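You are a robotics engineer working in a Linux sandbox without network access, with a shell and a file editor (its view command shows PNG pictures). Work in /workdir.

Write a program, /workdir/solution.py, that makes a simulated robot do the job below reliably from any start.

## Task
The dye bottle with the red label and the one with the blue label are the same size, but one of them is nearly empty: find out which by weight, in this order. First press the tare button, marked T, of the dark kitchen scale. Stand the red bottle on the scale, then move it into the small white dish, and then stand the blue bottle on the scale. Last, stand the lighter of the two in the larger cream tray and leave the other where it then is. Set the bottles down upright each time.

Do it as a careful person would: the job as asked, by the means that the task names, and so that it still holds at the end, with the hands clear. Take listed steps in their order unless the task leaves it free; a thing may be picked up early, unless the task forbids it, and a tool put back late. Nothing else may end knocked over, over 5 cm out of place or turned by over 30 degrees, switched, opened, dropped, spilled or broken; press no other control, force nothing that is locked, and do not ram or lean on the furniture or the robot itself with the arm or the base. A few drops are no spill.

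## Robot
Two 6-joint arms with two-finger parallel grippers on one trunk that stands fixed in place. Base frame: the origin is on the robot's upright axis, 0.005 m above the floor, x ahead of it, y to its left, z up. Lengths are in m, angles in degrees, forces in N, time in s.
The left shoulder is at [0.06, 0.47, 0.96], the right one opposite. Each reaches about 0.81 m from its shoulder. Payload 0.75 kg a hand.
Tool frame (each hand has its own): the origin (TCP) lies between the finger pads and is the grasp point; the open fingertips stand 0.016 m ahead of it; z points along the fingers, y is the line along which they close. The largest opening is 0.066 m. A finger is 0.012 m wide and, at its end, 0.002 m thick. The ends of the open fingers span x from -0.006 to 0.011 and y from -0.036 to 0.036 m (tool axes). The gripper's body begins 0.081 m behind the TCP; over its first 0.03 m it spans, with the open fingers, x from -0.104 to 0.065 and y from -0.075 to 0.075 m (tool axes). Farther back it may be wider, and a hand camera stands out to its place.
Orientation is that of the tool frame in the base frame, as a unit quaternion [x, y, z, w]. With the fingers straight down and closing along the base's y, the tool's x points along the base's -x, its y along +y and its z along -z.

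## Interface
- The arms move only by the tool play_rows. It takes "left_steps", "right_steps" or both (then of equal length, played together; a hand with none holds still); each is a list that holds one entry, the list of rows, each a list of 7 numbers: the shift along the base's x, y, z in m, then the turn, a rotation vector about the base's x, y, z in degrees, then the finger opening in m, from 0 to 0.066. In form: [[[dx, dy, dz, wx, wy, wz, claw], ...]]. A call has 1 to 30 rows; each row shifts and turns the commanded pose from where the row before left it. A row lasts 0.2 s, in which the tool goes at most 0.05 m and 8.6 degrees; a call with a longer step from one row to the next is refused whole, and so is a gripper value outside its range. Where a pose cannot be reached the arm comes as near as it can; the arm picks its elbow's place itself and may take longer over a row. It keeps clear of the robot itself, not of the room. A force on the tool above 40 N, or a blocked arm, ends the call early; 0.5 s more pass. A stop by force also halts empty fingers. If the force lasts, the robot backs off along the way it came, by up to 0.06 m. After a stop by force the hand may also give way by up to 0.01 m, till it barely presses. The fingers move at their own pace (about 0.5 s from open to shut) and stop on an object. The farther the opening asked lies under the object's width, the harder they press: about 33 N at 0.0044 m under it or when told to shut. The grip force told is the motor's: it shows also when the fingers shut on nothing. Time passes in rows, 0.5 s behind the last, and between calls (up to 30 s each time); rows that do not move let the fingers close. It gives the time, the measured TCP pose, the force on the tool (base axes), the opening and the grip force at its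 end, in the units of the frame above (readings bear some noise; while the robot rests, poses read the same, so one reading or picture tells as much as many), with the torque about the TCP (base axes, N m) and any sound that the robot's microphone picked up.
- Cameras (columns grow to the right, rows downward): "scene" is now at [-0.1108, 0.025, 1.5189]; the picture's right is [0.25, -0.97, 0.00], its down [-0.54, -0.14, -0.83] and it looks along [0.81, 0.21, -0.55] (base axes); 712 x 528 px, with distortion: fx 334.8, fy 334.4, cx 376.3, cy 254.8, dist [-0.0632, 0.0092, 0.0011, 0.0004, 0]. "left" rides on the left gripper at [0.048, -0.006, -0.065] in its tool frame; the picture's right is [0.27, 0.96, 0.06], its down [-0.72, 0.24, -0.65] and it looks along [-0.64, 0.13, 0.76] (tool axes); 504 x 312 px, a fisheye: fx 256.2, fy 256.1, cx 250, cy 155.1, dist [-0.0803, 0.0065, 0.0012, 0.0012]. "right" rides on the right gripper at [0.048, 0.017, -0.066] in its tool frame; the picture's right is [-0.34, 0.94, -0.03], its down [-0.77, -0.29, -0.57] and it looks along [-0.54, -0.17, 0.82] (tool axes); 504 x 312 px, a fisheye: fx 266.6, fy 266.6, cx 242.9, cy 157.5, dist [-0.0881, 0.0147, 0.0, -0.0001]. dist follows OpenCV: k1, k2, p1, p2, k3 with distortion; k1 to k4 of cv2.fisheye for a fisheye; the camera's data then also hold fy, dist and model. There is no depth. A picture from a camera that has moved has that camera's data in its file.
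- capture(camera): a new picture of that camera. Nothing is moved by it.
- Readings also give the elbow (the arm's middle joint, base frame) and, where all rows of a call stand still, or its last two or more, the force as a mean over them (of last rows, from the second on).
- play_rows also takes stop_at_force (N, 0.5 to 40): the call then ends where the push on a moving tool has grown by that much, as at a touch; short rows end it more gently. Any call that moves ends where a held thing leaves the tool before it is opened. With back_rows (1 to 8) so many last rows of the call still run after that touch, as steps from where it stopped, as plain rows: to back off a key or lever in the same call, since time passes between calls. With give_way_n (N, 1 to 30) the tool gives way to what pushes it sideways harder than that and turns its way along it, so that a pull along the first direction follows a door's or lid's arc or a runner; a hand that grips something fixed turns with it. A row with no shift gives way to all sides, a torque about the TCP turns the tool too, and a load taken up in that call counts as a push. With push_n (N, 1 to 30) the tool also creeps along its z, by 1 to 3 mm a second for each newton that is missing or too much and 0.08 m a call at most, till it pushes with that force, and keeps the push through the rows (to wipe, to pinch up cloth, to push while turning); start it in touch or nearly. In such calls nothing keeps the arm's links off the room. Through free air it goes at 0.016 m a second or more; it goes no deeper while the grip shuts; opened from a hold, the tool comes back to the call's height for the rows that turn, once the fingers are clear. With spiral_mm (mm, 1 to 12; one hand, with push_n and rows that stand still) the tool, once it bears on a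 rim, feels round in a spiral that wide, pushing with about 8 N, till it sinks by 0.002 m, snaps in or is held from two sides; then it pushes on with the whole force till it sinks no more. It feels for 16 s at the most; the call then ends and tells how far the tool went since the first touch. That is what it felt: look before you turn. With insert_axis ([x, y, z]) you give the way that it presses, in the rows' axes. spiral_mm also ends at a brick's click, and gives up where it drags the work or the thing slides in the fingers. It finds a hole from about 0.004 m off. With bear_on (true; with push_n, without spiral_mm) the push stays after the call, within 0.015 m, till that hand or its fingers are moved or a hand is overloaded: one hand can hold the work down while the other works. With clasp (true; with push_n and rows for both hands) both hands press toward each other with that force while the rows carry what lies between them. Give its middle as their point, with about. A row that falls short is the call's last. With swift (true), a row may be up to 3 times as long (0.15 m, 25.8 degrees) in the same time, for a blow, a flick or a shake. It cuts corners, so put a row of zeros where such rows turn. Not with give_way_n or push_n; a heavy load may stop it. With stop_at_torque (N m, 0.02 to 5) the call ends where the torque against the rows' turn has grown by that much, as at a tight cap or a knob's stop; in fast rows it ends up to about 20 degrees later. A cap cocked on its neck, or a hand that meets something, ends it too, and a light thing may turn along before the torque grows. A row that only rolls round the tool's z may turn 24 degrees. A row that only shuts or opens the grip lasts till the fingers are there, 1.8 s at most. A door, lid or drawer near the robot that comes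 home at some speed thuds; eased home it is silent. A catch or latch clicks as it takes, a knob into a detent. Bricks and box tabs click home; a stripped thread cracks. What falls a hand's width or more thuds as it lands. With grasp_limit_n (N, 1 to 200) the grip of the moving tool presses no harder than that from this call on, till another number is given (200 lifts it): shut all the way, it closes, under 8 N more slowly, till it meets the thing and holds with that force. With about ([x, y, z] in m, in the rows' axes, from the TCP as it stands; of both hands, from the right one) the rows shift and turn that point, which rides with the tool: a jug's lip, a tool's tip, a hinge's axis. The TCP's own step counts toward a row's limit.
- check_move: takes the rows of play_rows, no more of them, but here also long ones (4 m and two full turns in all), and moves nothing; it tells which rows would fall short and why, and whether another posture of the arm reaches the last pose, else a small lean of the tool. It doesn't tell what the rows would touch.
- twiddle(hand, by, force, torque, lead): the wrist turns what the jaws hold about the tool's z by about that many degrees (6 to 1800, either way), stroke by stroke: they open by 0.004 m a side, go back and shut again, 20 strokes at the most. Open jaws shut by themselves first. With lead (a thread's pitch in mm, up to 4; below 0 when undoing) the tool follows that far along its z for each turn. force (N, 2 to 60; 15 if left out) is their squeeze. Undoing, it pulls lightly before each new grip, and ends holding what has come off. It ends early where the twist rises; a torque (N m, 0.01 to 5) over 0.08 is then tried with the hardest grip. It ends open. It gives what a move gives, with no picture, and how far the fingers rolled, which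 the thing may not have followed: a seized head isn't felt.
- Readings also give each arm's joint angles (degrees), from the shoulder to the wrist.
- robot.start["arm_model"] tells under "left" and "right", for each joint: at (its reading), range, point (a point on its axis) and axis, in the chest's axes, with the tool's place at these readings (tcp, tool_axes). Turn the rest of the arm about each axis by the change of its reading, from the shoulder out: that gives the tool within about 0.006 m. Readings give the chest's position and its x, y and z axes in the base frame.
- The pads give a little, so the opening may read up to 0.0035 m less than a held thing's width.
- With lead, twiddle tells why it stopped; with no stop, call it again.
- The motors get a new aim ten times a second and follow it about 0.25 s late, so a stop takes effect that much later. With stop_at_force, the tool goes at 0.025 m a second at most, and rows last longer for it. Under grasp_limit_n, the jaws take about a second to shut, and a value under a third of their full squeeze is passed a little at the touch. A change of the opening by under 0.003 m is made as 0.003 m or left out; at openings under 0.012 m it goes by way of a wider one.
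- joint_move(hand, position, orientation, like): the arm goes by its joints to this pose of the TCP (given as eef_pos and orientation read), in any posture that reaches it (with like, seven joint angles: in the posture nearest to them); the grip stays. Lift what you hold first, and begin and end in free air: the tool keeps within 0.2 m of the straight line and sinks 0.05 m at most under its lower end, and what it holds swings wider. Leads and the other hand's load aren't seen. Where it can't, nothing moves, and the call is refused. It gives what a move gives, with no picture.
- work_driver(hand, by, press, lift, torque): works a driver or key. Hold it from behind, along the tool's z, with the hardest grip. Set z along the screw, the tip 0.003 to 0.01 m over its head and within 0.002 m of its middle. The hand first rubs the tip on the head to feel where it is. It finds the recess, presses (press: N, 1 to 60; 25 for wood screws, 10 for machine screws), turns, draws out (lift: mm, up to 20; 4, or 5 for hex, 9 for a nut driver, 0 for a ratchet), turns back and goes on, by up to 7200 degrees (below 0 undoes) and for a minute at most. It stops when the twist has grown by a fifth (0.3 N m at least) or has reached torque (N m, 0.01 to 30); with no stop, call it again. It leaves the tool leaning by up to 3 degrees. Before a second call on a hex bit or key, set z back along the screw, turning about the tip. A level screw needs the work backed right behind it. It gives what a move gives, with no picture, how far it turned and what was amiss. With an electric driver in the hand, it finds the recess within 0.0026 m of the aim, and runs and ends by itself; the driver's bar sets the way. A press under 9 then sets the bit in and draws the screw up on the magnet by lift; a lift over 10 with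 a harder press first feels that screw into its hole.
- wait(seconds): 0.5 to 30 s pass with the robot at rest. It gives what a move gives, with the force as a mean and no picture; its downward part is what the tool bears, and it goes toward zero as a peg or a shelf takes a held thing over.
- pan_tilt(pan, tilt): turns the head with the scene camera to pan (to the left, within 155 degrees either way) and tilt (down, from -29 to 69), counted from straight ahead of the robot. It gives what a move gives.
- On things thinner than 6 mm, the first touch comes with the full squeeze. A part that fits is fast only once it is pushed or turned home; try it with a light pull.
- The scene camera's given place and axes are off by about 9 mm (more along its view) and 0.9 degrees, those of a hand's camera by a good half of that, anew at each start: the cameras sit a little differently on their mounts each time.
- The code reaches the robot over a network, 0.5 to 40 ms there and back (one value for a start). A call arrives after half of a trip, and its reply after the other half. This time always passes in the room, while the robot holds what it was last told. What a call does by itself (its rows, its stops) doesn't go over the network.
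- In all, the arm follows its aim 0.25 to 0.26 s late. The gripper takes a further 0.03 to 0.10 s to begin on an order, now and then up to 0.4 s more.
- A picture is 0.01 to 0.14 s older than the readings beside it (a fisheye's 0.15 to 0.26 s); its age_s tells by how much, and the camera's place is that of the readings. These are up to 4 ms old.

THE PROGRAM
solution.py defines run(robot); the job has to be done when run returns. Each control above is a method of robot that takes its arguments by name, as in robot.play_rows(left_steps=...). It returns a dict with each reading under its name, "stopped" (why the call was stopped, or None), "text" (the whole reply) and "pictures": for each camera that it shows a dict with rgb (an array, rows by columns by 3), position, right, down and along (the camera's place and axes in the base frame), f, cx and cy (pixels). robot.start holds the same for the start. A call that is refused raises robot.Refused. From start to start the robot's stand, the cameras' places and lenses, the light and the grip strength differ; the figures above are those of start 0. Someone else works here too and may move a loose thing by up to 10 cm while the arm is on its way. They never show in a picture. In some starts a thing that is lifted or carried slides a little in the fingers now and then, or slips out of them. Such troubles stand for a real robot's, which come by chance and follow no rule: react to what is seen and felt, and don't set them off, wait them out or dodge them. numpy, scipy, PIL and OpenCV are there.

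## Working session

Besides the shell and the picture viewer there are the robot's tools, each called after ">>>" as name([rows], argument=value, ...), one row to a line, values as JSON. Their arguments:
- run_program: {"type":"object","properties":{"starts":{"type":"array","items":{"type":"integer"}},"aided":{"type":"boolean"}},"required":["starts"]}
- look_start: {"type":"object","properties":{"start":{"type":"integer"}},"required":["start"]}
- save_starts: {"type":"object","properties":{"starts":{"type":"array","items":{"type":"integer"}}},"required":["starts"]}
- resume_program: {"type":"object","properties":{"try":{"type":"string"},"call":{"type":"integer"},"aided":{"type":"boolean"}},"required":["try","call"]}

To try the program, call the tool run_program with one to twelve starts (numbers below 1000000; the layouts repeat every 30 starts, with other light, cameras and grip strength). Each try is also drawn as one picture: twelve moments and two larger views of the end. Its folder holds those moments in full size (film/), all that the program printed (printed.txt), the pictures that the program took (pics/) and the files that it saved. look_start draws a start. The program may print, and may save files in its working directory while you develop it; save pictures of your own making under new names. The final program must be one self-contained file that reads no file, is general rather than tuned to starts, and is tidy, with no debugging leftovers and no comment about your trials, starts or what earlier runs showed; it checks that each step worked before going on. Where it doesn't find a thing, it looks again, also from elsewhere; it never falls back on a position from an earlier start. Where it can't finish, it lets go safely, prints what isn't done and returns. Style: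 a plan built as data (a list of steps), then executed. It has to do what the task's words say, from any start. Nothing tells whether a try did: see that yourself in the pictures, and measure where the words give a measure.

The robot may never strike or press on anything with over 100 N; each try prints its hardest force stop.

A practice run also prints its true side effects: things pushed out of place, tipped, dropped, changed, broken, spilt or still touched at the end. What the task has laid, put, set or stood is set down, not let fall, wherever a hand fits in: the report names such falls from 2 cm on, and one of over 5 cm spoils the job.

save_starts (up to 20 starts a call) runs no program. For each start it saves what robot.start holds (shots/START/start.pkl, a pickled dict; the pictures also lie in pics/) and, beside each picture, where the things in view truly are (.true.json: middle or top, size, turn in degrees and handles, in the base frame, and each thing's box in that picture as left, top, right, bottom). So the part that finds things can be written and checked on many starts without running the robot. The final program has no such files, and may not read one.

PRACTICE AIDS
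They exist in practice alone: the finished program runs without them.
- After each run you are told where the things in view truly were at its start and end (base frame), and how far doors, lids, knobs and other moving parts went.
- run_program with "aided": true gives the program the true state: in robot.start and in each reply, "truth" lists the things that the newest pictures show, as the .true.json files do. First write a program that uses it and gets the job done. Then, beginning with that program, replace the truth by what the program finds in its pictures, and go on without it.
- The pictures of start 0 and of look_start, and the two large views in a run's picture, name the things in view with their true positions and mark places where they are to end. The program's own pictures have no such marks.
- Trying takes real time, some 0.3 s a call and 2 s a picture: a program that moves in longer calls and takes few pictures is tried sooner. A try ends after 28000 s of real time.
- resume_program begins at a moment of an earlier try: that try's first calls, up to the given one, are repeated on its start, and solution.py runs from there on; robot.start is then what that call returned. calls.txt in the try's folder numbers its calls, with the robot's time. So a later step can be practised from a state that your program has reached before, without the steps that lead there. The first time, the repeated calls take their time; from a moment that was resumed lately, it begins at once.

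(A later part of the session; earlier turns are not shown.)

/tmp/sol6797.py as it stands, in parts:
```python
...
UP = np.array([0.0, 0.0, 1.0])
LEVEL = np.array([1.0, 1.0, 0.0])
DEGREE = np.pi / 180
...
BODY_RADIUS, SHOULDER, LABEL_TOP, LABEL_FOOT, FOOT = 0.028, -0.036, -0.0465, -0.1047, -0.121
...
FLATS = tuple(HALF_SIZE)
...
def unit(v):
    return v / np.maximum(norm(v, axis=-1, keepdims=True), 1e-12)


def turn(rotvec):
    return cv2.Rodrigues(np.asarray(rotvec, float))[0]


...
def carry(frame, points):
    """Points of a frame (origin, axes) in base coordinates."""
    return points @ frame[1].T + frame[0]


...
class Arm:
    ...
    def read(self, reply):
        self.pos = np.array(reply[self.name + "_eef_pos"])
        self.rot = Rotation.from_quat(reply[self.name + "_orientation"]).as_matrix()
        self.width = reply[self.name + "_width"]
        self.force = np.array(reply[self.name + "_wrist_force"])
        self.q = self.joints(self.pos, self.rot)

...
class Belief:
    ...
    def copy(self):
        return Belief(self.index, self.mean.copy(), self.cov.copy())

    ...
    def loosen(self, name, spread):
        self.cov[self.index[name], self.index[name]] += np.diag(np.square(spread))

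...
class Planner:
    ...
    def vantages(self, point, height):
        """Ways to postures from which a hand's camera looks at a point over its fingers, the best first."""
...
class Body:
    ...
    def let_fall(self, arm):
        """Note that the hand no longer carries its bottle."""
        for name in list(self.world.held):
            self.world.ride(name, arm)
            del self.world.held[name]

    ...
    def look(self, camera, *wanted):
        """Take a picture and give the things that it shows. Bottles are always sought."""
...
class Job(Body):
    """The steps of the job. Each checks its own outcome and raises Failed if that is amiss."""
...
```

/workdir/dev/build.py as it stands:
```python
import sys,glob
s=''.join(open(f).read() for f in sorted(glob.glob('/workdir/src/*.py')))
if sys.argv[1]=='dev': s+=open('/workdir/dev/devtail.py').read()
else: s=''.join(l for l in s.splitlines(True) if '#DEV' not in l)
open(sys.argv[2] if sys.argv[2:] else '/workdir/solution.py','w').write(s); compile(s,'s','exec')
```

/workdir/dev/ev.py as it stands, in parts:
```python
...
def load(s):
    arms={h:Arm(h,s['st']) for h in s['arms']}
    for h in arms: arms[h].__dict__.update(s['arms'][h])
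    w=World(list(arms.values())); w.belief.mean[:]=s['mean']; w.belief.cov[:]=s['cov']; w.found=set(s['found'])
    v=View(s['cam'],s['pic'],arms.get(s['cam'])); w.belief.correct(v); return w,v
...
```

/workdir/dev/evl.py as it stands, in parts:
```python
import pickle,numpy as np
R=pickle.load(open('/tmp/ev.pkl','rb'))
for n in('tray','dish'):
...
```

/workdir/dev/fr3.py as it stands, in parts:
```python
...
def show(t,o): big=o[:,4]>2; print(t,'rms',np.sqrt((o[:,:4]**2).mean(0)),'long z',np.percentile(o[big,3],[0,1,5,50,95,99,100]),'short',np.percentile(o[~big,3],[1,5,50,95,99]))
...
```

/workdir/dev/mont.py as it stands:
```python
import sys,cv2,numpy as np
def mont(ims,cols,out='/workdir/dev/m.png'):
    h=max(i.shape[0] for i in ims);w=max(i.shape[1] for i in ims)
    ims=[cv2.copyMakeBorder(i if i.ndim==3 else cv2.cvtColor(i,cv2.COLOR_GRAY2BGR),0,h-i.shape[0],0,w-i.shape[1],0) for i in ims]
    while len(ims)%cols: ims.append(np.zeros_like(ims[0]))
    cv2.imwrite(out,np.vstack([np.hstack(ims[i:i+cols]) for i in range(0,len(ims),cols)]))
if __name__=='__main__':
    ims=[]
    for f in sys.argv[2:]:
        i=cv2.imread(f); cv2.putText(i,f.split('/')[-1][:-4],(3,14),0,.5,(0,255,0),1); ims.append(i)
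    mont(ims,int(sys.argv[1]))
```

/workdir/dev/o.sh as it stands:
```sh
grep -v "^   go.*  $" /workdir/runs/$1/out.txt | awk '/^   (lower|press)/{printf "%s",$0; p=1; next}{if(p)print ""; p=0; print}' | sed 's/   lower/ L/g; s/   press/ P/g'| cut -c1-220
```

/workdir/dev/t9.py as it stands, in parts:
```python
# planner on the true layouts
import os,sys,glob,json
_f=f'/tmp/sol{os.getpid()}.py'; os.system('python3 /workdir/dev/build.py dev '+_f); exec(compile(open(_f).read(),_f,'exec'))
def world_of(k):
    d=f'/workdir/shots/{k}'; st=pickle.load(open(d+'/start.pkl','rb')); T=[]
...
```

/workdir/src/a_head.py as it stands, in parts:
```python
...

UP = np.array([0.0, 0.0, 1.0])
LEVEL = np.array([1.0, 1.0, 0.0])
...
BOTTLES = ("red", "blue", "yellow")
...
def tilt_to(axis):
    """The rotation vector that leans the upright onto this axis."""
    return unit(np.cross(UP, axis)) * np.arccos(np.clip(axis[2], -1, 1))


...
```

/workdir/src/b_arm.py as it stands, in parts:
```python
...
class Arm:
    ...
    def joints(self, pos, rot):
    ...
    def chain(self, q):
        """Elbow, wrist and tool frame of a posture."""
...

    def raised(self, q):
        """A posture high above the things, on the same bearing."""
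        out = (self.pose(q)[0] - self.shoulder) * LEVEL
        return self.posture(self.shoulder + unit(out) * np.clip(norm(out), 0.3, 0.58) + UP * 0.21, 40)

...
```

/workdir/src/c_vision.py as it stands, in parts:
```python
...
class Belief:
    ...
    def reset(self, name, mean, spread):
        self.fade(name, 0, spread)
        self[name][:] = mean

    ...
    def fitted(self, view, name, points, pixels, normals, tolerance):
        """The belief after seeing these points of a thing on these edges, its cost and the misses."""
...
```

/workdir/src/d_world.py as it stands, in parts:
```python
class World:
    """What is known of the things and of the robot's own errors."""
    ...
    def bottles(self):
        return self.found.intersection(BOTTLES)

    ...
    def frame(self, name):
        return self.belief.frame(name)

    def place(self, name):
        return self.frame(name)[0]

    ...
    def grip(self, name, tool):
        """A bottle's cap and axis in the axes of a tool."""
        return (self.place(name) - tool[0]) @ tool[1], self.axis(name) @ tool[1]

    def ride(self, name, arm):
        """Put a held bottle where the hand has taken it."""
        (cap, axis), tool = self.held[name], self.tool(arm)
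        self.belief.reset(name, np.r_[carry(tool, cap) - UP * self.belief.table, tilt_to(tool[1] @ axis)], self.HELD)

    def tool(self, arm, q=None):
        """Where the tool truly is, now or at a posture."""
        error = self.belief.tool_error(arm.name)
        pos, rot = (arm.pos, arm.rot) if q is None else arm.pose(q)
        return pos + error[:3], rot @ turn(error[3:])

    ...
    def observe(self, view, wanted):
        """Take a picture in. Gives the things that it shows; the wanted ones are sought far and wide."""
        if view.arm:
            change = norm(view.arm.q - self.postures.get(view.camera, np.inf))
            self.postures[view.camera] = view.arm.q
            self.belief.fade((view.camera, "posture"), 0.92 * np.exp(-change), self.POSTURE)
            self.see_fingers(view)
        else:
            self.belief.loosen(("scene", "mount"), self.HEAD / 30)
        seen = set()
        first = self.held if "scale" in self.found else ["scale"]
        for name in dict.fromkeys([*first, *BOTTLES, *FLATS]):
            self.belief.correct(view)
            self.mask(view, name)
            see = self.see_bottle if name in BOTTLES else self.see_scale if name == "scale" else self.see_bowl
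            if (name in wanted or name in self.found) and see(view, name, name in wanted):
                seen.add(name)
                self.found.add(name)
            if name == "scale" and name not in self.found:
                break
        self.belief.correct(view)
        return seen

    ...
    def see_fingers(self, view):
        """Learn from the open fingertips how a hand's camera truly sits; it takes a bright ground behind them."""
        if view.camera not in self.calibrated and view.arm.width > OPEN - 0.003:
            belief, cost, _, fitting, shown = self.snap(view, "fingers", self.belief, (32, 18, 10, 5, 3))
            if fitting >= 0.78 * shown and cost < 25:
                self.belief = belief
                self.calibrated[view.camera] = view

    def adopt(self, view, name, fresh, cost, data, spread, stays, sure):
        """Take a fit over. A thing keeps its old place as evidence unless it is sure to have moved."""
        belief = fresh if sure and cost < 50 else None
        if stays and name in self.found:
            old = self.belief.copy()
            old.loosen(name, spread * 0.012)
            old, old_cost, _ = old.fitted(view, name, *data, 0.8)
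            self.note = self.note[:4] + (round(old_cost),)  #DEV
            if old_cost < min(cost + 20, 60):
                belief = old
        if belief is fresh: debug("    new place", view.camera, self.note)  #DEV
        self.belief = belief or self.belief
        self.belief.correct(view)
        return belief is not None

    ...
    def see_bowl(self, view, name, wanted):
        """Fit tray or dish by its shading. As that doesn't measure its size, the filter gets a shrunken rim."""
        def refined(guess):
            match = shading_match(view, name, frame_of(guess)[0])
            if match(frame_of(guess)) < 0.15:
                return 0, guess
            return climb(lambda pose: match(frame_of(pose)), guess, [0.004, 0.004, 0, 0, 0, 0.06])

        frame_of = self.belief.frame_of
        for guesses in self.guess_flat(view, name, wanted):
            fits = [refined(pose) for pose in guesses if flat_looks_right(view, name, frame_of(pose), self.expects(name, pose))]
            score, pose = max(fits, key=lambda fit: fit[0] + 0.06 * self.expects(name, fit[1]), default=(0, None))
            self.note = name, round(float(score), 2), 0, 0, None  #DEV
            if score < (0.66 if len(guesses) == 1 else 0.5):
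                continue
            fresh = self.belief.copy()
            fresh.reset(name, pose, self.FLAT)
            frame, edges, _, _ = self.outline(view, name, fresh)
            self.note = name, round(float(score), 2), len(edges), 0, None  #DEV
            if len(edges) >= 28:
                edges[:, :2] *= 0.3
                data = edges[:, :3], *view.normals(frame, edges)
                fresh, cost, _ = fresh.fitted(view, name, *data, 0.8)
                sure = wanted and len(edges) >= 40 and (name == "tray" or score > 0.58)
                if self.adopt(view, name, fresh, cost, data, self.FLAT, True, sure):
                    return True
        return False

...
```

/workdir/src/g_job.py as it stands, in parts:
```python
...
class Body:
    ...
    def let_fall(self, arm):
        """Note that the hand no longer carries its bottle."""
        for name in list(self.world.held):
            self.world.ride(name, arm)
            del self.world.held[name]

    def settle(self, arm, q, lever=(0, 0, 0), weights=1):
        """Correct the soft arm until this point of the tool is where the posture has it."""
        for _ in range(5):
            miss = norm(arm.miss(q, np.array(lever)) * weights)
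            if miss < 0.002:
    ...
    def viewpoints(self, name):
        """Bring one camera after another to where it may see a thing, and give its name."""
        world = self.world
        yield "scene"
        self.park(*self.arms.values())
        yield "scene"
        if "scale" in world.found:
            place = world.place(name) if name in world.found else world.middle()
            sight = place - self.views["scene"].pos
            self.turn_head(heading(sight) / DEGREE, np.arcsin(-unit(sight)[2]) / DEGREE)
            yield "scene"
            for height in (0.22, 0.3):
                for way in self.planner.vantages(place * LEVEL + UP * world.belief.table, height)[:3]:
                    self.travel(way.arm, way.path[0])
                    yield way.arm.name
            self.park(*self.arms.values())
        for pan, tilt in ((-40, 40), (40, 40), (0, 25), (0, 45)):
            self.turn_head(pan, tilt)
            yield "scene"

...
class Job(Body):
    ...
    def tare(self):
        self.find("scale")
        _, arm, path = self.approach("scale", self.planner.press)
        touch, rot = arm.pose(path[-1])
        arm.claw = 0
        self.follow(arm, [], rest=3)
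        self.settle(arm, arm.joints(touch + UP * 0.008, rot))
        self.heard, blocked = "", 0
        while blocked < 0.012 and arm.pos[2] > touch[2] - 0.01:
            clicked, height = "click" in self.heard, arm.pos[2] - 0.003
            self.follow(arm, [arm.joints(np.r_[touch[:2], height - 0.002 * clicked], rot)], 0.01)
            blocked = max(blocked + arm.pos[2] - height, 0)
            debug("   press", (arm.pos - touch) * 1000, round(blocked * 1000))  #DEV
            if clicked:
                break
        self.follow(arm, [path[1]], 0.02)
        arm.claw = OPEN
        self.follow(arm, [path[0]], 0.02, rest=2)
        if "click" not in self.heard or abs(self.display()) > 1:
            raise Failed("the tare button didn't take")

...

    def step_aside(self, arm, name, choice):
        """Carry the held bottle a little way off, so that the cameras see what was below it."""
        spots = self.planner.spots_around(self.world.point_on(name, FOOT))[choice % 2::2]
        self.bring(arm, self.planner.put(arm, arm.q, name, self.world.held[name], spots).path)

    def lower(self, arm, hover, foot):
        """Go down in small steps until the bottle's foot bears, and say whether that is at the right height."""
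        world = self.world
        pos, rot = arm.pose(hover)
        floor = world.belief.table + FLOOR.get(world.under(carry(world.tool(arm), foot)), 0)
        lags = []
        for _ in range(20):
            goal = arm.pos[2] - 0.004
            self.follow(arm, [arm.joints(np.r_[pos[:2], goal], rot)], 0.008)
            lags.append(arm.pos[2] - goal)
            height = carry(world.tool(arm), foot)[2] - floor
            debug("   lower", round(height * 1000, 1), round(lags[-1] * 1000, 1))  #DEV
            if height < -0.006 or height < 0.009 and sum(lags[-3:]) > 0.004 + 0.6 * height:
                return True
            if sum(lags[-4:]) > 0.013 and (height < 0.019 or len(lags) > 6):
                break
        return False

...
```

```bash
cd /workdir && python3 - <<'E'
import pickle,numpy as np
R=[x for x in pickle.load(open('/tmp/ev.pkl','rb')) if x[5] and 28<=x[9][2]<40 and x[9][1]>{'tray':.5,'dish':.58}[x[2]]+.02*(40-x[9][2])]
print(len(R),[(x[0],x[2],x[3],x[9][1:3],round(np.hypot(x[6],x[7]))) for x in R if np.hypot(x[6],x[7])>4])
def sub(f,a,b):
    s=open(f).read(); assert s.count(a)==1,(f,a,s.count(a)); open(f,'w').write(s.replace(a,b))
sub('src/d_world.py','sure = wanted and len(edges) >= 40 and (name == "tray" or score > 0.58)','sure = wanted and score > (0.5 if name == "tray" else 0.58) + 0.02 * max(40 - len(edges), 0)')
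sub('src/g_job.py','''            for height in (0.22, 0.3):
                for way in self.planner.vantages(place * LEVEL + UP * world.belief.table, height)[:3]:
''','''            for height, aside in ((0.22, 0), (0.27, 0.09), (0.27, -0.09)):
                for way in self.planner.vantages(place * LEVEL + [0, aside, world.belief.table], height)[:3]:
''')
E
cat > dev/sub.py <<'E'
def sub(f,a,b):
    f='/workdir/src/'+f; s=open(f).read(); assert s.count(a)==1,(f,a,s.count(a)); open(f,'w').write(s.replace(a,b))
E
bash dev/o.sh 018_start45 | sed -n '/STEP move the red/,/STEP stand the blue/p'; bash dev/o.sh 018_start53 | sed -n '/STEP move the red/,/STEP stand the blue/p'; bash dev/o.sh 018_start60 | sed -n '/STEP stand the red/,$p'
```

```text
281 [(68, 'tray', 'near', (0.71, 34), 11), (251, 'dish', 'wide', (0.67, 38), 7), (251, 'dish', 'near', (0.65, 39), 6), (271, 'dish', 'near', (0.75, 33), 4), (278, 'dish', 'near', (0.8, 30), 5), (297, 'dish', 'near', (0.79, 36), 155), (328, 'tray', 'wide', (0.8, 29), 5), (328, 'tray', 'near', (0.81, 29), 4), (353, 'dish', 'wide', (0.82, 33), 4), (354, 'tray', 'wide', (0.67, 32), 18), (357, 'tray', 'wide', (0.7, 31), 6), (357, 'tray', 'near', (0.71, 30), 5), (358, 'tray', 'wide', (0.7, 32), 5), (358, 'tray', 'near', (0.7, 32), 4), (390, 'tray', 'near', (0.75, 39), 4)]
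STEP move the red bottle into the dish
  way red left 1.9 [ -41.    19.7   90.9  -53.4   20.7 -111.6] pitch 31.0
 look 72s left  S[-4,-2,-3] D[-5,-3,-3] R[-5,-3,-2] Y[-3,-6,-3] [3, -2, 2, -1, 2, -5]
  way red left 1.2 [ -40.9   19.8   91.   -54.4   21.  -110.5] pitch 31.0
 look 74s left  S[-5,-3,-3] D[-6,-4,-3] R[-5,-3,-3] [4, -1, 2, 0, 2, -6]
 look 78s shut  R[-7,-4,-3] 
 look 79s left  D[-6,-4,-3] R[-5,-4,-2]t1/1 [3, -1, 2, 0, 2, -5]
 look 79s scene  S[-5,-3,-3] no-tray D[-5,-4,-3] R[-6,-4,-2]t0/1 Y[-3,-6,-3] 
  put red ('dish',) seen 2.1 miss 178 [ 2.7 -0.8 -2.8] [ 49.5   0.5 -28.9]
 look 87s left  no-dish R[-5,-9,-7]t10/1 [1, -1, 1, -1, 2, -5]
    new place scene ('red', 60, 60, 1, 31)
 look 87s scene  S[-4,-2,-3] T[-3,-3,-3] D[-5,-3,-3] R[-5,-4,-3]t1/1 B[-2,-3,-3] 
  put red ('dish',) seen 3.6 miss 9 [ 3.4 -1.8 -3.5] [ 49.6  -0.5 -28.6]
 look 89s left  no-dish R[-7,-4,-2] [1, 0, 1, -1, 2, -5]
 look 89s scene  S[-5,-3,-3] T[-3,-3,-3] D[-5,-4,-3] R[-7,-4,-2] B[-2,-3,-3] 
  put red ('dish',) seen 2.9 miss 10 [ 2.6 -0.6 -2.7] [ 49.6  -0.3 -28.7]
 look 92s left  no-dish R[-6,-4,-2]t0/1 [1, 0, 1, -1, 2, -5]
 look 92s scene  S[-5,-3,-3] T[-2,-3,-3] D[-5,-4,-3] R[-6,-4,-2]t0/1 B[-2,-3,-3] 
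  put red ('dish',) seen 1.8 miss 1 [ 2.8 -0.8 -2.9] [ 49.5  -0.5 -28.8]
 L 18.3 -3.7 L 10.1 -4.2 L 6.0 -0.1 L 6.3 4.3 L 7.4 5.1
    new place scene ('red', 87, 87, 3, None)
 look 101s scene  S[-5,-3,-3] T[-2,-3,-3] D[-5,-4,-3] R[-4,-4,-3] B[-2,-3,-3] 
STEP stand the blue bottle on the scale and read its weight
STEP move the red bottle into the dish
  way red left 4.8 [ -36.5   23.6   92.4 -109.8   21.3  -63. ] pitch 17.0
 look 79s left  S[1,7,7] D[3,8,7] R[1,7,7] Y[4,11,6] [-4, -10, 2, -3, -1, 1]
  way red left 4.1 [ -36.5   23.3   92.8 -108.5   19.6  -64.4] pitch 18.0
 look 81s left  S[1,7,6] D[3,9,6] R[1,8,6] Y[4,12,6] [-3, -11, 4, -3, 0, 1]
 look 84s shut  R[-1,8,5] 
 look 86s left  D[3,9,6] R[2,9,6]t1/1 Y[4,12,6] [-3, -10, 2, -3, -1, 1]
 look 86s scene  S[1,8,6] no-tray D[3,9,6] R[2,7,6]t1/1 Y[4,12,6] 
  put red ('dish',) seen 6.7 miss 185 [ 0.6 -0.2 -1.2] [ 53.9  -0.4 -19.4]
 look 93s left  no-dish R[0,10,10]t3/3 Y[3,11,6] [0, -4, -2, 0, -3, 1]
 look 93s scene  S[1,7,7] T[2,9,7] D[3,8,7] R[-1,10,9]t2/3 B 
  put red ('dish',) seen 1.2 miss 12 [ 0.5  0.  -1. ] [ 53.9  -0.4 -19.3]
 look 96s left  no-dish R[1,11,9] Y[3,11,6] [0, -4, -3, -1, -3, 1]
 look 96s scene  S[1,7,7] T[1,9,7] D[3,9,7] R[1,10,9] B[-1,8,6] 
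  put red ('dish',) seen 1.8 miss 1 [ 0.3  0.2 -1.1] [ 53.9  -0.3 -19.3]
 L 23.7 -1.5 L 18.8 -0.9 L 12.2 -2.6 L 8.5 0.3 L 3.6 -0.9 L 5.6 6.0 L 7.8 6.2
    new place scene ('red', 101, 101, 3, None)
 look 108s scene  S[1,7,7] T[1,9,7] D[3,9,7] R[3,9,6] B[-1,8,6] 
STEP stand the blue bottle on the scale and read its weight
STEP stand the red bottle on the scale and read its weight
 look 43s scene  S[0,-1,4] T[1,-3,4] D[0,-4,4] R[0,-4,4] Y[3,-5,4] 
  way red left 1.1 [ -38.6   45.9   50.3  -29.3   33.5 -142.9] pitch 34.0
 look 46s left  R[1,-1,4] [2, -5, 0, -1, 0, -1]
  way red left 0.4 [ -38.3   45.8   50.3  -29.1   33.8 -142.6] pitch 34.0
 look 48s left  R[0,-1,4] [2, -5, 0, 0, 0, -1]
 look 51s shut  R[-1,0,3]t0/1 
 look 52s left  no-scale [2, -5, 0, 0, 0, -1]
 look 52s scene  S[0,0,4] T[0,0,4] D[0,-1,4] R[0,0,4]t1/1 B[1,0,4] 
  put red ('scale',) seen 0.2 miss 171 [ 2.4 -0.6 -0.3] [ 46.9  -1.4 -32.8]
 look 60s left  no-scale D[-1,0,4] [3, -5, 1, 0, 0, 0]
 look 60s scene  S[0,1,4] no-tray D[-1,0,4] R[1,0,3] Y[1,0,3] 
  put red ('scale',) seen 0.2 miss 2 [1.  0.5 0.8] [ 47.2  -1.3 -32.4]
 L 9.2 -0.3 L 4.7 -0.5 L -0.4 -1.1 L -2.1 2.3 L -2.0 4.0
 look 71s scene  S[-1,1,4] no-tray D[-1,0,4] R[3,1,1] B[0,0,4] Y[1,0,3] 
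    new place left ('red', 87, 89, 3, None)
 look 71s left  S[0,1,3] D[-1,0,3] R[-1,1,3] Y[1,0,3] [1, -5, 1, -1, 0, -1]
display 71 0.97 [0.9 0.9]
 look 73s left  S[0,1,3] D[-2,0,3] R[-1,1,3] Y[0,0,3] [1, -5, 1, -1, 0, -1]
display 71 0.97 [0.9 0.9]
STEP move the red bottle into the dish
  way red left 0.4 [ -33.6   13.1   96.2  -46.1   24.4 -122.7] pitch 34.0
 look 74s left  S[0,1,3] D[-2,0,3] R[-1,1,3] Y[0,0,3] [1, -5, 1, -1, 0, -1]
  way red left 0.3 [ -33.6   13.1   96.1  -46.1   24.5 -122.8] pitch 34.0
 look 76s left  S[0,1,3] D[-2,0,3] R[-1,1,3] Y[0,0,3] [1, -5, 1, -1, 0, -1]
 look 81s shut  R[-1,1,3] 
 look 82s left  D[-2,0,3] [1, -4, 0, -1, 0, -1]
 look 82s scene  S[0,1,3] no-tray D[-2,0,3] R[-1,0,3] Y[0,0,3] 
  put red ('dish',) seen 0.2 miss 196 [ 1.9 -0.   0.6] [ 46.8   0.2 -33.1]
 look 89s left  no-dish R[0,-2,0]t13/1 Y[0,0,3] [1, -3, 1, -1, 0, -1]
    new place scene ('red', 64, 64, 2, 41)
 look 89s scene  S[-1,1,3] T[-1,1,3] D[-2,1,3] R[1,0,1]t1/1 B[0,1,3] 
  put red ('dish',) seen 0.3 miss 3 [ 1.4 -1.4  3. ] [ 47.    0.2 -32.8]
 L 23.3 2.7 L 19.4 0.1 L 19.4 4.0 L 16.5 1.1 L 13.3 0.8 L 9.6 0.3 L 5.3 -0.3 L 2.7 1.4 L -0.4 0.9 L -0.9 3.5
 look 103s scene  S[-1,1,3] T[-2,1,3] no-dish R[2,1,1] B[-1,1,3] 
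 look 103s left  D[-2,1,3] R[-1,1,3] Y[0,1,3] [2, -4, 1, 0, 0, -1]
STEP stand the blue bottle on the scale and read its weight
  way blue left 1.1 [ -10.4    6.   108.4  -57.1   22.2 -110.2] pitch 34.0
 look 107s left  S[-1,1,3] T[-2,1,3] R[-1,1,3] B[-2,1,3] [3, -3, 1, 0, 0, -1]
  way blue left 0.4 [ -10.6    5.7  109.   -57.8   22.  -109.8] pitch 34.0
 look 109s left  S[-1,1,3] T[-2,1,3] R[-1,1,2] B[-2,1,3] [3, -4, 1, -1, 0, -1]
 look 112s shut  B[-3,1,3]t0/1 
 look 114s left  no-scale T[-2,1,3] R[-1,1,3] [2, -4, 1, -1, 0, -1]
 look 114s scene  S[-1,1,3] T[-2,1,3] no-dish R[-1,1,2] B[-1,1,3]t1/1 Y[0,1,2] 
  put blue ('scale',) seen 0.3 miss 190 [ 1.5 -1.  -1.6] [ 46.9  -0.5 -32.9]
 look 122s left  no-scale D[-2,1,3] R[0,1,2] [2, -4, 0, -1, 0, -1]
 look 122s scene  S[-1,2,3] no-tray no-dish R[0,1,2] B[1,1,1] Y[0,2,2] 
  put blue ('scale',) seen 0.2 miss 2 [ 0.3 -0.5  0.2] [ 46.8  -0.4 -33.1]
 L 9.7 1.0 L 5.4 -0.3 L 1.3 -0.1 L -2.0 0.7 L -2.4 3.6
 look 132s scene  S[-1,2,3] no-tray no-dish R[0,1,2] B[2,1,0] Y[0,2,2] 
    new place left ('blue', 86, 88, 4, None)
 look 132s left  S[-1,2,3] D[-2,1,3] R[0,1,2] B[-1,1,3] Y[0,2,2] [0, -4, 1, 0, 0, -1]
display 196 0.94 [0.9 0.9]
 look 134s left  S[-1,2,3] D[-2,1,3] R[0,1,2] B[-1,1,3] Y[0,2,2] [0, -4, 1, 0, 0, -1]
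display 196 0.94 [0.9 0.9]
STEP stand the lighter bottle in the tray
 look 134s scene  S[-1,2,3] no-tray no-dish R[0,1,2] B[-1,1,3] Y[0,2,2] 
 look 140s scene  S T[-2,2,3] no-dish R B Y 
  way red left 2.1 [ -29.    50.2   42.   -26.5   37.6 -145.9] pitch 35.0
 look 145s left  D[-2,1,3] R[-1,1,2] Y[0,2,2] [1, -3, 0, 0, -1, -1]
  way red left 0.5 [ -29.2   49.7   43.   -26.9   36.8 -145.4] pitch 34.0
 look 147s left  D[-2,1,3] R[-1,1,2] [1, -4, -1, 0, -1, -1]
 look 150s shut  R[-1,1,2] 
 look 152s left  no-tray R[0,-2,-1]t12/0 [1, -3, 0, 0, 0, -1]
    new place scene ('red', 64, 64, 2, 36)
 look 152s scene  S[-1,2,3] T[-2,2,3] D[-2,2,3] R[5,2,-1] B[-1,1,3] 
  put red ('tray',) seen 0.3 miss 180 [ 1.5 -5.4  4.6] [ 47.3  -0.6 -32.3]
 look 158s left  no-tray D[-2,1,3] Y[-1,2,2] [1, -2, -1, 0, 0, -1]
 look 158s scene  S[-1,2,3] T[-2,1,3] D[-2,1,3] R[4,3,0]t0/1 B[-1,1,3] Y[0,2,2] 
  put red ('tray',) seen 0.3 miss 1 [ 3.1 -4.4  4.5] [ 47.2  -0.9 -32.4]
 L 27.5 1.6 L 23.0 -0.4 L 19.4 0.4 L 15.9 0.4 L 12.0 0.2 L 7.8 -0.2 L 3.8 -0.1 L 0.1 0.4 L -3.4 0.5 L -3.5 3.8
    new place scene ('red', 95, 95, 3, None)
 look 173s scene  S[-2,2,3] T[-2,1,3] D[-3,1,3] R[-1,2,2] B[-1,1,3] Y[0,2,2] 
STEP clear the hands and check the outcome
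 look 177s scene  S T[-1,1,3] D[-3,1,3] R B Y 
```

```bash
cd /workdir && sed -n '/^class Belief/,$p' src/c_vision.py; sed -n '/^def bottle_parts/,/^def sample(/p' src/c_vision.py; python3 - <<'E'
import pickle,numpy as np
for run,t0,t1 in(('018_start53',99,107),('018_start45',93,100)):
  L=pickle.load(open(f'runs/{run}/log.pkl','rb'))
  for i,(n,k,o) in enumerate(L):
    if t0<=o.get('time_s',0)<=t1:
        b=[(t['centre'],t.get('tilt')) for t in o.get('truth',[]) if t['name']=='dye bottle' and abs(t['centre'][1])<.03]
        print(i,o['time_s'],o['left_eef_pos'],o['left_joint angles'],o['left_wrist_force'],o['left_width'],b)
E
```

```text
class Belief:
    """Mean and covariance of named blocks of six numbers: a shift and a rotation vector."""

    def __init__(self, names, mean=None, cov=None):
        self.index = {name: slice(6 * k, 6 * k + 6) for k, name in enumerate(names)}
        self.mean = np.zeros(6 * len(names)) if mean is None else mean
        self.cov = np.zeros((6 * len(names),) * 2) if cov is None else cov

    def __getitem__(self, name):
        return self.mean[self.index[name]]

    def copy(self):
        return Belief(self.index, self.mean.copy(), self.cov.copy())

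    def reset(self, name, mean, spread):
        self.fade(name, 0, spread)
        self[name][:] = mean

    def fade(self, name, keep, spread):
        """Keep only a share of what is known of a block; the rest is chance of this spread."""
        block = self.index[name]
        for part in self.mean[block], self.cov[block, :], self.cov[:, block]:
            part *= keep
        self.loosen(name, np.multiply(spread, np.sqrt(1 - keep**2)))

    def loosen(self, name, spread):
        self.cov[self.index[name], self.index[name]] += np.diag(np.square(spread))

    @property
    def table(self):
        return self["table"][2]

    def frame_of(self, pose):
        return pose[:3] + UP * self.table, turn(pose[3:])

    def frame(self, name):
        return self.frame_of(self[name])

    def tool_error(self, hand):
        return self[hand, "wrist"] + self[hand, "posture"]

    def correct(self, view):
        view.correct(self[view.camera, "mount"], self.tool_error(view.camera) if view.arm else np.zeros(6))

    def fitted(self, view, name, points, pixels, normals, tolerance):
        """The belief after seeing these points of a thing on these edges, its cost and the misses."""
        blocks = [(view.camera, "mount")]
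        if name != "fingers":
            blocks += [name, "table"] + [(view.camera, part) for part in ("wrist", "posture") if view.arm]
        active = np.r_[tuple(self.index[block] for block in blocks)]
        active = active[np.diag(self.cov)[active] > 0]
        prior = self.cov[np.ix_(active, active)]
        stiffness = np.linalg.inv(prior)
        after = self.copy()

        def misses(change):
            after.mean[active] = self.mean[active] + change
            after.correct(view)
            frame = view.tool if name == "fingers" else after.frame(name)
            return np.sum((view.project(carry(frame, points)) - pixels) * normals, 1)

        noise = 1.8 if view.arm else 1.2
        change = np.zeros(len(active))
        for soft in (30, 4, 1.5, 1):
            miss = misses(change)
            slope = np.transpose([misses(change + nudge) - miss for nudge in np.eye(len(active)) * 1e-6]) * 1e6
            weighted = slope.T / (1 + (miss / (tolerance * soft))**2) / noise**2
            posterior = np.linalg.inv(stiffness + weighted @ slope)
            change = posterior @ weighted @ (slope @ change - miss)
        miss = misses(change)
        gain = self.cov[:, active] @ stiffness
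        after.mean = self.mean + gain @ change
        after.cov = self.cov - gain @ (prior - posterior) @ gain.T
        after.cov = (after.cov + after.cov.T) / 2
        cost = change @ stiffness @ change + np.sum(np.log1p((miss / tolerance)**2)) * (tolerance / noise)**2
        return after, cost, miss
def bottle_parts(eye):
    """A bottle's convex parts, each with whether it is coloured, the farthest from the eye first."""
    parts = [(BASE_HULL, False), (LABEL_HULL, True), (NECK_HULL, False), (CAP_HULL, True)]
    return sorted(parts, key=lambda part: -abs(np.clip(eye[2], part[0][-1, 2], part[0][0, 2]) - eye[2]))


def bottle_edges(eye):
    """The borders of a bottle's cap and label for an eye in the bottle's axes, hidden ones included."""
    edges = []
    for radius, top, foot in ((CAP_RADIUS, CAP_HALF, -CAP_HALF), (BODY_RADIUS, LABEL_TOP, LABEL_FOOT)):
        radial = ring(1, 0, 48)
        facing = np.sum(unit(eye - radial * radius - UP * top) * radial, 1)
        for height, way in ((top, 1), (foot, -1)):
            points, tangent = radial * radius + UP * height, np.cross(UP, radial)
            beyond = np.sign((eye[2] - height) * way)
            if height == CAP_HALF:
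                shown, outward = facing * beyond < 0, radial
            else:
                shown, outward = facing > (0 if radius == CAP_RADIUS else 0.12), -beyond * radial
            edges.append(samples(points, tangent, outward)[shown])
        if norm(eye[:2]) > 2 * radius:
            for side in (1, -1):
                out = turn(UP * (heading(eye) + side * np.arccos(radius / norm(eye[:2]))))[:, 0]
                edges.append(stroke(out * radius + UP * (top - 0.003), out * radius + UP * (foot + 0.003),
                                    out, 3 if radius == CAP_RADIUS else 10))
    return np.concatenate(edges)


# ---------------------------------------------------------------------------------------- pictures

def sample(image, pixels):
75 99.1 [0.6447, 0.0026, 1.0655] [33.7, 49.3, 0.0, 38.2, 44.3, 27.5, 133.8] [-25.2, 12.7, -3.2] 0.0352 [([0.643, -0.011, 0.997], 0)]
76 99.9 [0.6457, 0.0029, 1.06] [33.7, 49.4, 0.0, 38.9, 45.1, 26.8, 132.8] [11.8, -5.5, 4.0] 0.0352 [([0.644, -0.011, 0.991], 0)]
77 100.6 [0.646, 0.0029, 1.0551] [33.7, 49.5, 0.0, 39.6, 45.3, 26.4, 132.5] [21.9, -12.1, -2.6] 0.0352 [([0.644, -0.011, 0.986], 1)]
78 101.5 [0.6449, 0.0026, 1.0485] [33.8, 49.4, 0.0, 41.0, 47.2, 25.7, 130.5] [30.4, -16.5, -1.1] 0.0352 [([0.642, -0.011, 0.98], 1)]
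79 102.5 [0.6443, 0.0027, 1.0448] [33.9, 49.0, 0.0, 42.7, 49.7, 24.3, 127.6] [29.0, -15.3, -2.8] 0.0352 [([0.642, -0.012, 0.976], 0)]
80 103.2 [0.6449, 0.003, 1.0399] [33.8, 49.0, 0.0, 43.7, 51.9, 23.5, 125.2] [6.1, -3.5, -0.8] 0.0352 [([0.642, -0.012, 0.972], 0)]
81 104.0 [0.645, 0.0037, 1.0419] [33.7, 48.9, 0.0, 43.6, 51.7, 23.7, 125.6] [-22.6, 12.1, -2.0] 0.0352 [([0.642, -0.012, 0.974], 0)]
82 104.7 [0.6446, 0.003, 1.0441] [33.6, 49.0, 0.0, 43.1, 52.5, 24.2, 124.2] [-15.8, 7.3, 1.8] 0.0352 [([0.642, -0.013, 0.976], 1)]
83 106.0 [0.6444, 0.0029, 1.044] [33.6, 49.0, 0.0, 43.2, 52.6, 24.3, 124.2] [-23.6, 10.8, 1.2] 0.0659 [([0.643, -0.013, 0.97], 0)]
80 94.4 [0.5942, -0.0103, 1.0465] [37.9, 45.4, 0.0, 40.2, 23.3, 39.8, 145.6] [18.7, -12.8, 2.0] 0.0352 [([0.601, -0.005, 0.996], 0)]
81 95.3 [0.5942, -0.0091, 1.0388] [37.9, 45.3, 0.0, 41.4, 23.1, 39.2, 145.9] [29.6, -20.9, 4.4] 0.0352 [([0.601, -0.003, 0.988], 1)]
82 96.2 [0.5947, -0.0088, 1.0306] [38.0, 45.1, 0.0, 43.5, 23.5, 37.2, 145.6] [32.2, -24.0, 3.5] 0.0352 [([0.602, -0.003, 0.98], 1)]
83 97.1 [0.5923, -0.0093, 1.0265] [38.0, 44.2, 0.0, 46.3, 25.9, 35.0, 142.6] [28.2, -21.2, 1.9] 0.0352 [([0.6, -0.004, 0.976], 0)]
84 97.8 [0.5949, -0.007, 1.0268] [37.8, 44.2, 0.0, 46.2, 25.3, 34.8, 143.4] [-20.4, 14.6, -5.4] 0.0352 [([0.603, -0.001, 0.976], 0)]
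85 98.6 [0.5936, -0.0089, 1.0279] [38.0, 44.3, 0.0, 46.0, 25.6, 34.8, 142.8] [-21.1, 16.0, -4.1] 0.0352 [([0.602, -0.003, 0.977], 0)]
86 99.9 [0.5932, -0.0098, 1.0291] [38.0, 44.4, 0.0, 45.6, 25.8, 35.3, 142.5] [-25.8, 19.1, -5.9] 0.066 [([0.602, -0.004, 0.971], 0)]
```

```bash
cd /workdir && cat > dev/hs.py <<'E'
# collect held-look pairs with the state before them
import sys,glob,copy; sys.path.insert(0,'/workdir/dev')
import rp; from rp import *
import multiprocessing
rp.debug=lambda *a:None; rp.report=lambda *a:None
def collect(run):
    L=pickle.load(open(f'/workdir/runs/{run}/log.pkl','rb'))
    class R: start=L[0][2]
    job=Job(R); w=job.world; out=[]; cur=None
    st={k:v for k,v in R.start.items() if k!='pictures'}
    for n,a,o in L[1:]:
        if n.startswith('pan_tilt'): w.belief.loosen(("scene", "mount"), World.HEAD / 3)
        if 'left_eef_pos' in o:
            t=o['time_s']
            for arm in job.arms.values():
                was=arm.width; g={b:w.grip(b,w.tool(arm)) for b in w.bottles()}; arm.read(o)
                if was>.045 and .026<arm.width<.045 and g:
                    b=min(g,key=lambda b:norm(g[b][0])); w.held[b]=g[b][0]*[1,0,1],g[b][1]; holder=arm
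                if w.held and arm is holder and not .026<arm.width<.045: job.let_fall(arm)
        if n.startswith('capture'):
            c=a['camera']; R.capture=lambda **kw:o
            if c!='scene' and w.held:
                cur=dict(run=run,t=t,st=st,hand=c,arms={h:copy.deepcopy(x.__dict__) for h,x in job.arms.items()},mean=w.belief.mean.copy(),cov=w.belief.cov.copy(),found=set(w.found),held=dict(w.held),postures=dict(w.postures),pics={c:o['pictures'][c]},truth=list(o['truth']))
                for b in w.held: w.ride(b,holder)
            elif cur: cur['pics'][c]=o['pictures'][c]; cur['truth']+=o['truth']; out.append(cur); cur=None
            seen=job.look(c,*(FLATS if c=='scene' or len(w.found)<6 else ()))
            for b in w.held:
                if b in seen: w.held[b]=w.grip(b,w.tool(holder))
    return out
if __name__=='__main__':
    cv2.setNumThreads(1)
    runs=sorted(os.path.basename(p) for pat in sys.argv[1:] for p in glob.glob(f'/workdir/runs/{pat}*'))
    S=sum(multiprocessing.Pool(2).map(collect,runs,1),[]); pickle.dump(S,open('/tmp/set_held.pkl','wb')); print(len(S))
E
OMP_NUM_THREADS=1 python3 dev/hs.py 015 016 018
```

```text
255
```

```bash
cd /workdir && python3 - <<'E'
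import sys; sys.path.insert(0,'dev')
from sub import sub
sub('g_job.py','''            world.ride(name, arm)
            shown = self.look(arm.name, *targets) | self.look("scene", *FLATS)
            seen |= shown
            if name in shown:
                world.held[name] = world.grip(name, world.tool(arm))
            cap, axis = grip = world.held[name]
''','''            seen |= self.watch(arm, name, *targets)
            cap, axis = grip = world.held[name]
''')
sub('g_job.py','''    def step_aside(self''','''    def watch(self, arm, name, *targets):
        """See how the held bottle now sits in the fingers. Gives the things that the cameras show."""
        world = self.world
        world.ride(name, arm)
        shown = self.look(arm.name, *targets) | self.look("scene", *FLATS)
        if name in shown:
            world.held[name] = world.grip(name, world.tool(arm))
        return shown

    def step_aside(self''')
E
cat > dev/he.py <<'E'
import sys; sys.path.insert(0,'/workdir/dev')
import rp; from rp import *
import multiprocessing
rp.debug=lambda *a:None; rp.report=lambda *a:None
S=pickle.load(open('/tmp/set_held.pkl','rb'))
def load(s):
    class R: start={**s['st'],'pictures':{}}; capture=lambda camera:{'pictures':s['pics']}
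    job=Job(R); w=job.world
    for h in job.arms: job.arms[h].__dict__.update(s['arms'][h])
    w.belief.mean[:]=s['mean']; w.belief.cov[:]=s['cov']; w.found=set(s['found']); w.held=dict(s['held']); w.postures=dict(s['postures'])
    return job
def one(i):
    s=S[i]; job=load(s); w=job.world; arm=job.arms[s['hand']]; name,=w.held
    w.see_bowl=lambda *a:False
    sb=w.see_bottle; saw=[]
    def see(v,n,x):
        if n!=name and n not in w.found: return False
        r=sb(v,n,x and n==name)
        if n==name: saw.append(int(r))
        return r
    w.see_bottle=see; ss=w.see_scale; w.see_scale=lambda v,n,x:ss(v,n,False)
    sl=float(os.environ.get('SLIDE',0)); rng=np.random.default_rng(i)
    if sl:
        c,a=w.held[name]; w.held[name]=c+sl*1e-3*unit(a+rng.normal(size=3)*[.5,0,.5]),turn([0,sl*rng.normal()*.6*DEGREE,0])@a
    job.watch(arm,name); cap,axis=w.held[name]; tool=w.tool(arm); C=carry(tool,cap); F=carry(tool,cap+axis*FOOT)
    near=lambda n,p:min([np.array(t['centre']) for t in s['truth'] if t['name']==n and 'centre' in t] or [p+9],key=lambda c:norm(c-p))
    tc,tb=near('dye bottle cap',C),near('dye bottle',C); off=w.place('scale')+[0,0,.009]-near('kitchen scale',w.place('scale'))
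    if norm(tc-C)>.05 or norm(tb-C)>.1 or norm(off)>.05: return None
    e=(carry(tool,cap-axis*.058)-off-tb)*1000; ef=(F-off-tc-unit(tc-tb)*FOOT)*1000
    return i,saw,e,ef
if __name__=='__main__':
    cv2.setNumThreads(1)
    R=[r for r in multiprocessing.Pool(2).map(one,range(0,len(S),int(os.environ.get('STEP',1))),4) if r]
    E=np.array([r[2] for r in R]); d=norm(E[:,:2],axis=1); f=np.array([norm(r[3][:2]) for r in R])
    print(os.environ.get('P',''),os.environ.get('SLIDE',''),len(R),'saw',np.sum([r[1] for r in R],0),'mid',np.percentile(d,[50,90,97,100]),'foot',np.percentile(f,[50,90,97,100]),'z',np.percentile(abs(E[:,2]),[50,90,100]),'>4:',[(r[0],''.join(map(str,r[1])),round(x)) for r,x in zip(R,d) if x>4][:10])
E
time OMP_NUM_THREADS=1 python3 dev/he.py; OMP_NUM_THREADS=1 SLIDE=8 python3 dev/he.py
```

```text
  255 saw [217 255] mid [ 1.4  3.1  4.4 10.4] foot [ 1.7  3.5  4.8 10. ] z [0.7 2.2 7.5] >4: [(39, '11', 10), (44, '11', 5), (105, '11', 6), (113, '11', 5), (114, '01', 7), (120, '11', 4), (139, '11', 5), (140, '11', 4), (156, '11', 4), (191, '01', 5)]
 8 255 saw [217 255] mid [ 1.7  3.8  5.2 10.4] foot [1.9 3.8 5.3 9.2] z [1.  2.9 9.5] >4: [(26, '11', 4), (40, '11', 5), (43, '11', 6), (67, '11', 4), (78, '01', 4), (101, '11', 4), (102, '11', 4), (105, '11', 6), (113, '11', 5), (114, '01', 10)]
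real	0m44.016s
user	1m22.462s
sys	0m2.325s
```

```bash
cd /workdir && rm -rf /tmp/src.bak && cp -r src /tmp/src.bak && python3 - <<'E'
import sys; sys.path.insert(0,'dev')
from sub import sub
sub('a_head.py','UP = np.array','import os\nP=dict(near=0,tie=0,hp=.006,hy=.006,ht=.08,hr=.08,wide=0); P.update(eval("dict("+os.environ.get("P","")+")"))\nUP = np.array')
sub('c_vision.py','''        noise = 1.8 if view.arm else 1.2
''','''        noise = 1.8 if view.arm else 1.2
        if name in BOTTLES: noise = np.hypot(noise, P['near'] * view.focal[0] / norm(self.frame(name)[0] - view.pos))
''')
sub('d_world.py','''        self.belief.reset(name, np.r_[carry(tool, cap) - UP * self.belief.table, tilt_to(tool[1] @ axis)], self.HELD)
''','''        b = belief or self.belief
        b.reset(name, np.r_[carry(tool, cap) - UP * b.table, tilt_to(tool[1] @ axis)], np.zeros(6))
        R = tool[1]; i = b.index[name]; C = np.zeros((6, 6))
        C[:3, :3] = R @ np.diag(np.square([P['hp'] * k, P['hy'], P['hp'] * k])) @ R.T
        C[3:5, 3:5] = (R @ np.diag(np.square([P['hr'], P['ht'] * k, P['hr']])) @ R.T)[:2, :2]
        b.cov[i, i] = C
        if P['tie']:
            M = np.eye(len(b.mean)); J = np.zeros((6, 6)); J[:3, :3] = np.eye(3); J[3:5, 3:] = R[:2]
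            M[i, b.index[arm.name, "wrist"]] = M[i, b.index[arm.name, "posture"]] = J
            M[i, b.index["table"]] = -np.eye(6)
            b.cov = M @ b.cov @ M.T
        self.holder = arm
''')
sub('d_world.py','def ride(self, name, arm):','def ride(self, name, arm, belief=None, k=1):')
sub('d_world.py','''            self.see_fingers(view)
        else:''','''            self.see_fingers(view)
            for name in self.held: self.ride(name, view.arm)
        else:''')
sub('d_world.py','''        belief = fresh if sure and cost < 50 else None
''','''        belief = fresh if sure and cost < 50 else None
        if belief and name in self.held and P['wide']:
            b = self.belief.copy(); self.ride(name, self.holder, b, P['wide'])
            b, c, _ = b.fitted(view, name, *data, 0.8)
            if c < cost + 20: belief = b
''')
E
export OMP_NUM_THREADS=1
for p in "near=.001" "ht=.04,hr=.03" "tie=1" "tie=1,hy=.0015,hr=.03,hp=.004,ht=.05" "tie=1,hy=.0015,hr=.03,hp=.004,ht=.05,near=.001"; do P=$p python3 dev/he.py;  P=$p SLIDE=8 python3 dev/he.py; done | cut -c1-300
```

```text
near=.001  255 saw [241 255] mid [1.3 2.7 3.9 5.3] foot [1.6 3.1 4.3 6.1] z [0.7 2.  3.9] >4: [(105, '11', 5), (113, '11', 5), (120, '11', 4), (139, '11', 5), (140, '11', 4), (156, '11', 4), (203, '11', 4), (236, '11', 4)]
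near=.001 8 255 saw [224 255] mid [ 1.5  3.4  4.7 10.4] foot [ 1.7  3.8  5.8 11.1] z [0.8 2.6 9.4] >4: [(17, '01', 5), (25, '01', 4), (43, '11', 5), (58, '01', 5), (61, '01', 6), (78, '01', 4), (82, '11', 5), (96, '01', 4), (102, '11', 4), (105, '11', 5)]
ht=.04,hr=.03  255 saw [211 255] mid [1.4 2.7 4.3 5.8] foot [1.7 3.4 4.4 7. ] z [0.7 2.1 4.7] >4: [(69, '11', 6), (102, '11', 5), (113, '11', 5), (120, '11', 4), (139, '11', 5), (140, '11', 4), (156, '11', 4), (191, '11', 5), (203, '11', 4), (219, '11', 5)]
ht=.04,hr=.03 8 255 saw [219 255] mid [ 1.6  3.5  4.7 10.3] foot [ 1.9  3.9  6.1 23.2] z [1.  2.6 9.3] >4: [(2, '01', 4), (25, '01', 4), (43, '11', 5), (82, '11', 5), (102, '11', 5), (105, '11', 6), (113, '11', 5), (114, '01', 10), (120, '11', 4), (128, '11', 5)]
tie=1  255 saw [211 255] mid [1.4 2.7 4.2 8.4] foot [1.7 3.5 4.6 7.7] z [0.7 2.1 5.4] >4: [(43, '11', 8), (69, '11', 5), (102, '11', 6), (113, '11', 5), (120, '11', 4), (139, '11', 5), (140, '11', 4), (148, '11', 8), (191, '11', 5), (234, '11', 4)]
tie=1 8 255 saw [220 255] mid [ 1.5  3.5  4.9 11.8] foot [ 1.8  3.7  5.  10.2] z [ 0.8  2.5 10.5] >4: [(40, '11', 6), (43, '11', 10), (58, '01', 4), (101, '11', 5), (102, '11', 5), (105, '11', 6), (113, '11', 5), (114, '01', 12), (120, '11', 4), (128, '11', 4)]
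tie=1,hy=.0015,hr=.03,hp=.004,ht=.05  255 saw [211 255] mid [1.4 2.7 4.1 9.7] foot [1.7 3.2 4.3 8.2] z [0.6 2.1 6.3] >4: [(43, '11', 10), (70, '01', 4), (102, '11', 5), (113, '11', 5), (120, '11', 4), (139, '11', 5), (140, '11', 4), (148, '11', 4), (191, '11', 4)]
tie=1,hy=.0015,hr=.03,hp=.004,ht=.05 8 255 saw [215 255] mid [ 1.5  3.4  4.9 15.8] foot [ 1.8  3.8  5.5 23. ] z [ 0.9  2.4 13.3] >4: [(43, '11', 7), (58, '01', 4), (66, '11', 5), (105, '11', 6), (113, '11', 5), (114, '01', 16), (120, '11', 4), (128, '11', 4), (135, '11', 6), (139, '11', 5)]
tie=1,hy=.0015,hr=.03,hp=.004,ht=.05,near=.001  255 saw [241 255] mid [1.3 2.7 3.9 5.1] foot [1.6 3.3 4.4 5.9] z [0.7 1.9 3.5] >4: [(105, '11', 4), (120, '11', 4), (139, '11', 5), (140, '11', 4), (156, '11', 4), (203, '11', 4), (236, '11', 4)]
tie=1,hy=.0015,hr=.03,hp=.004,ht=.05,near=.001 8 255 saw [224 255] mid [ 1.4  3.2  4.5 15.9] foot [ 1.8  3.8  5.7 23.5] z [ 0.8  2.2 13.4] >4: [(43, '11', 7), (58, '01', 4), (102, '11', 4), (105, '11', 4), (113, '11', 5), (114, '01', 16), (120, '11', 4), (135, '11', 5), (139, '11', 5), (140, '11', 4
```

```bash
cd /workdir && export OMP_NUM_THREADS=1
for p in "near=.0017" "near=.003" "near=.0017,wide=3" "near=.0017,tie=1,hy=.002,hr=.04,wide=3" ; do P=$p python3 dev/he.py;  P=$p SLIDE=8 python3 dev/he.py; done | cut -c1-200
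```

```text
near=.0017  255 saw [236 255] mid [1.3 2.6 4.  5.2] foot [1.7 3.2 4.  5.7] z [0.7 1.7 3.9] >4: [(61, '01', 4), (113, '11', 5), (120, '11', 4), (139, '11', 5), (140, '11', 4), (156, '11', 4), (203, '11
near=.0017 8 255 saw [222 255] mid [ 1.5  3.4  4.6 10.5] foot [1.7 3.9 6.3 9.5] z [0.8 2.5 9.5] >4: [(10, '01', 6), (14, '11', 4), (25, '01', 4), (43, '11', 4), (58, '01', 5), (61, '01', 6), (78, '01'
near=.003  255 saw [231 255] mid [1.3 2.5 4.  5.9] foot [1.5 3.  4.1 6. ] z [0.6 1.8 5.6] >4: [(61, '01', 5), (113, '11', 5), (120, '11', 4), (139, '11', 5), (140, '11', 4), (156, '11', 4), (192, '01'
near=.003 8 255 saw [212 255] mid [ 1.8  3.9  4.9 10.8] foot [2.  4.3 5.8 9.9] z [1.3 3.1 9.8] >4: [(2, '01', 4), (10, '01', 6), (17, '11', 4), (25, '01', 5), (43, '11', 4), (61, '01', 6), (78, '11', 
near=.0017,wide=3  255 saw [236 255] mid [1.3 2.7 4.  5.6] foot [1.7 3.2 3.9 5.7] z [0.7 1.7 3.6] >4: [(61, '01', 4), (113, '11', 6), (120, '11', 4), (139, '11', 5), (140, '11', 4), (156, '11', 4), (2
near=.0017,wide=3 8 255 saw [222 255] mid [ 1.5  3.4  4.7 10.5] foot [1.7 3.9 6.3 9.5] z [0.8 2.5 9.5] >4: [(10, '01', 6), (25, '01', 4), (43, '11', 4), (58, '01', 5), (61, '01', 6), (78, '01', 4), (8
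near=.0017,tie=1,hy=.002,hr=.04,wide=3  255 saw [236 255] mid [ 1.4  2.7  3.9 11.3] foot [ 1.6  3.2  3.9 10. ] z [0.7 1.9 9.7] >4: [(113, '11', 11), (114, '11', 11), (120, '11', 4), (139, '11', 5), (1
near=.0017,tie=1,hy=.002,hr=.04,wide=3 8 255 saw [222 255] mid [ 1.4  2.9  4.2 15.9] foot [ 1.6  3.6  5.1 14.2] z [ 0.7  2.2 13.4] >4: [(10, '01', 4), (58, '01', 4), (105, '11', 4), (113, '11', 10), (
```

```bash
cd /workdir && cp /tmp/src.bak/*.py src/ && python3 - <<'E'
import sys; sys.path.insert(0,'dev')
from sub import sub
sub('c_vision.py','''        noise = 1.8 if view.arm else 1.2
''','''        noise = 1.8 if view.arm else 1.2
        if name in BOTTLES:  # their model is good to a millimetre, which is several pixels close up
            noise = np.hypot(noise, 0.001 * view.focal[0] / norm(self.frame(name)[0] - view.pos))
''')
sub('b_arm.py','''    def raised(self, q):
''','''    def sunk(self, pos, rot):
        """A posture at the height of this slightly lower pose, and as near it as can be without any lifting joint."""
        q = self.joints(pos, rot)
        elbow, wrist, _ = self.chain(self.q)
        way = np.maximum(q - self.q, 1e-6)[1:3]
        drop = way @ [norm((wrist - joint)[:2]) for joint in (self.shoulder, elbow)]
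        q[1:3] = self.q[1:3] + way * max(wrist[2] - self.chain(q)[1][2], 0) / drop
        return self.joints(self.chain(q)[1] + rot[:, 2] * self.hand, rot)

    def raised(self, q):
''')
sub('g_job.py','[arm.joints(np.r_[pos[:2], goal], rot)]','[arm.sunk(np.r_[pos[:2], goal], rot)]')
sub('g_job.py','[arm.joints(np.r_[touch[:2], height - 0.002 * clicked], rot)]','[arm.sunk(np.r_[touch[:2], height - 0.002 * clicked], rot)]')
sub('g_job.py','''round(height * 1000, 1), round(lags[-1] * 1000, 1))''','''round(height * 1000, 1), round(lags[-1] * 1000, 1), str(((arm.pos - pos)[:2] * 1000).round().astype(int).tolist()).replace(" ", ""))''')
E
python3 dev/build.py dev; grep -h "   press" runs/018_start4*/out.txt runs/018_start53/out.txt
```

```text
   press [ 0.  -0.6  5.7] 0
   press [0.2 0.3 3.3] 1
   press [0.6 0.7 0. ] 0
   press [-0.8 -0.1 -3. ] 0
   press [-0.7 -0.2 -4.4] 2
   press [ 0.1 -0.7 -5.1] 4
   press [-0.1  0.7  5.2] 0
   press [-0.5 -0.5  2.2] 0
   press [-0.5 -0.2 -0.6] 0
   press [-0.6 -0.6 -3. ] 1
   press [-0.3 -0.4 -5.3] 2
   press [ 0.3 -0.7 -5.5] 4
```

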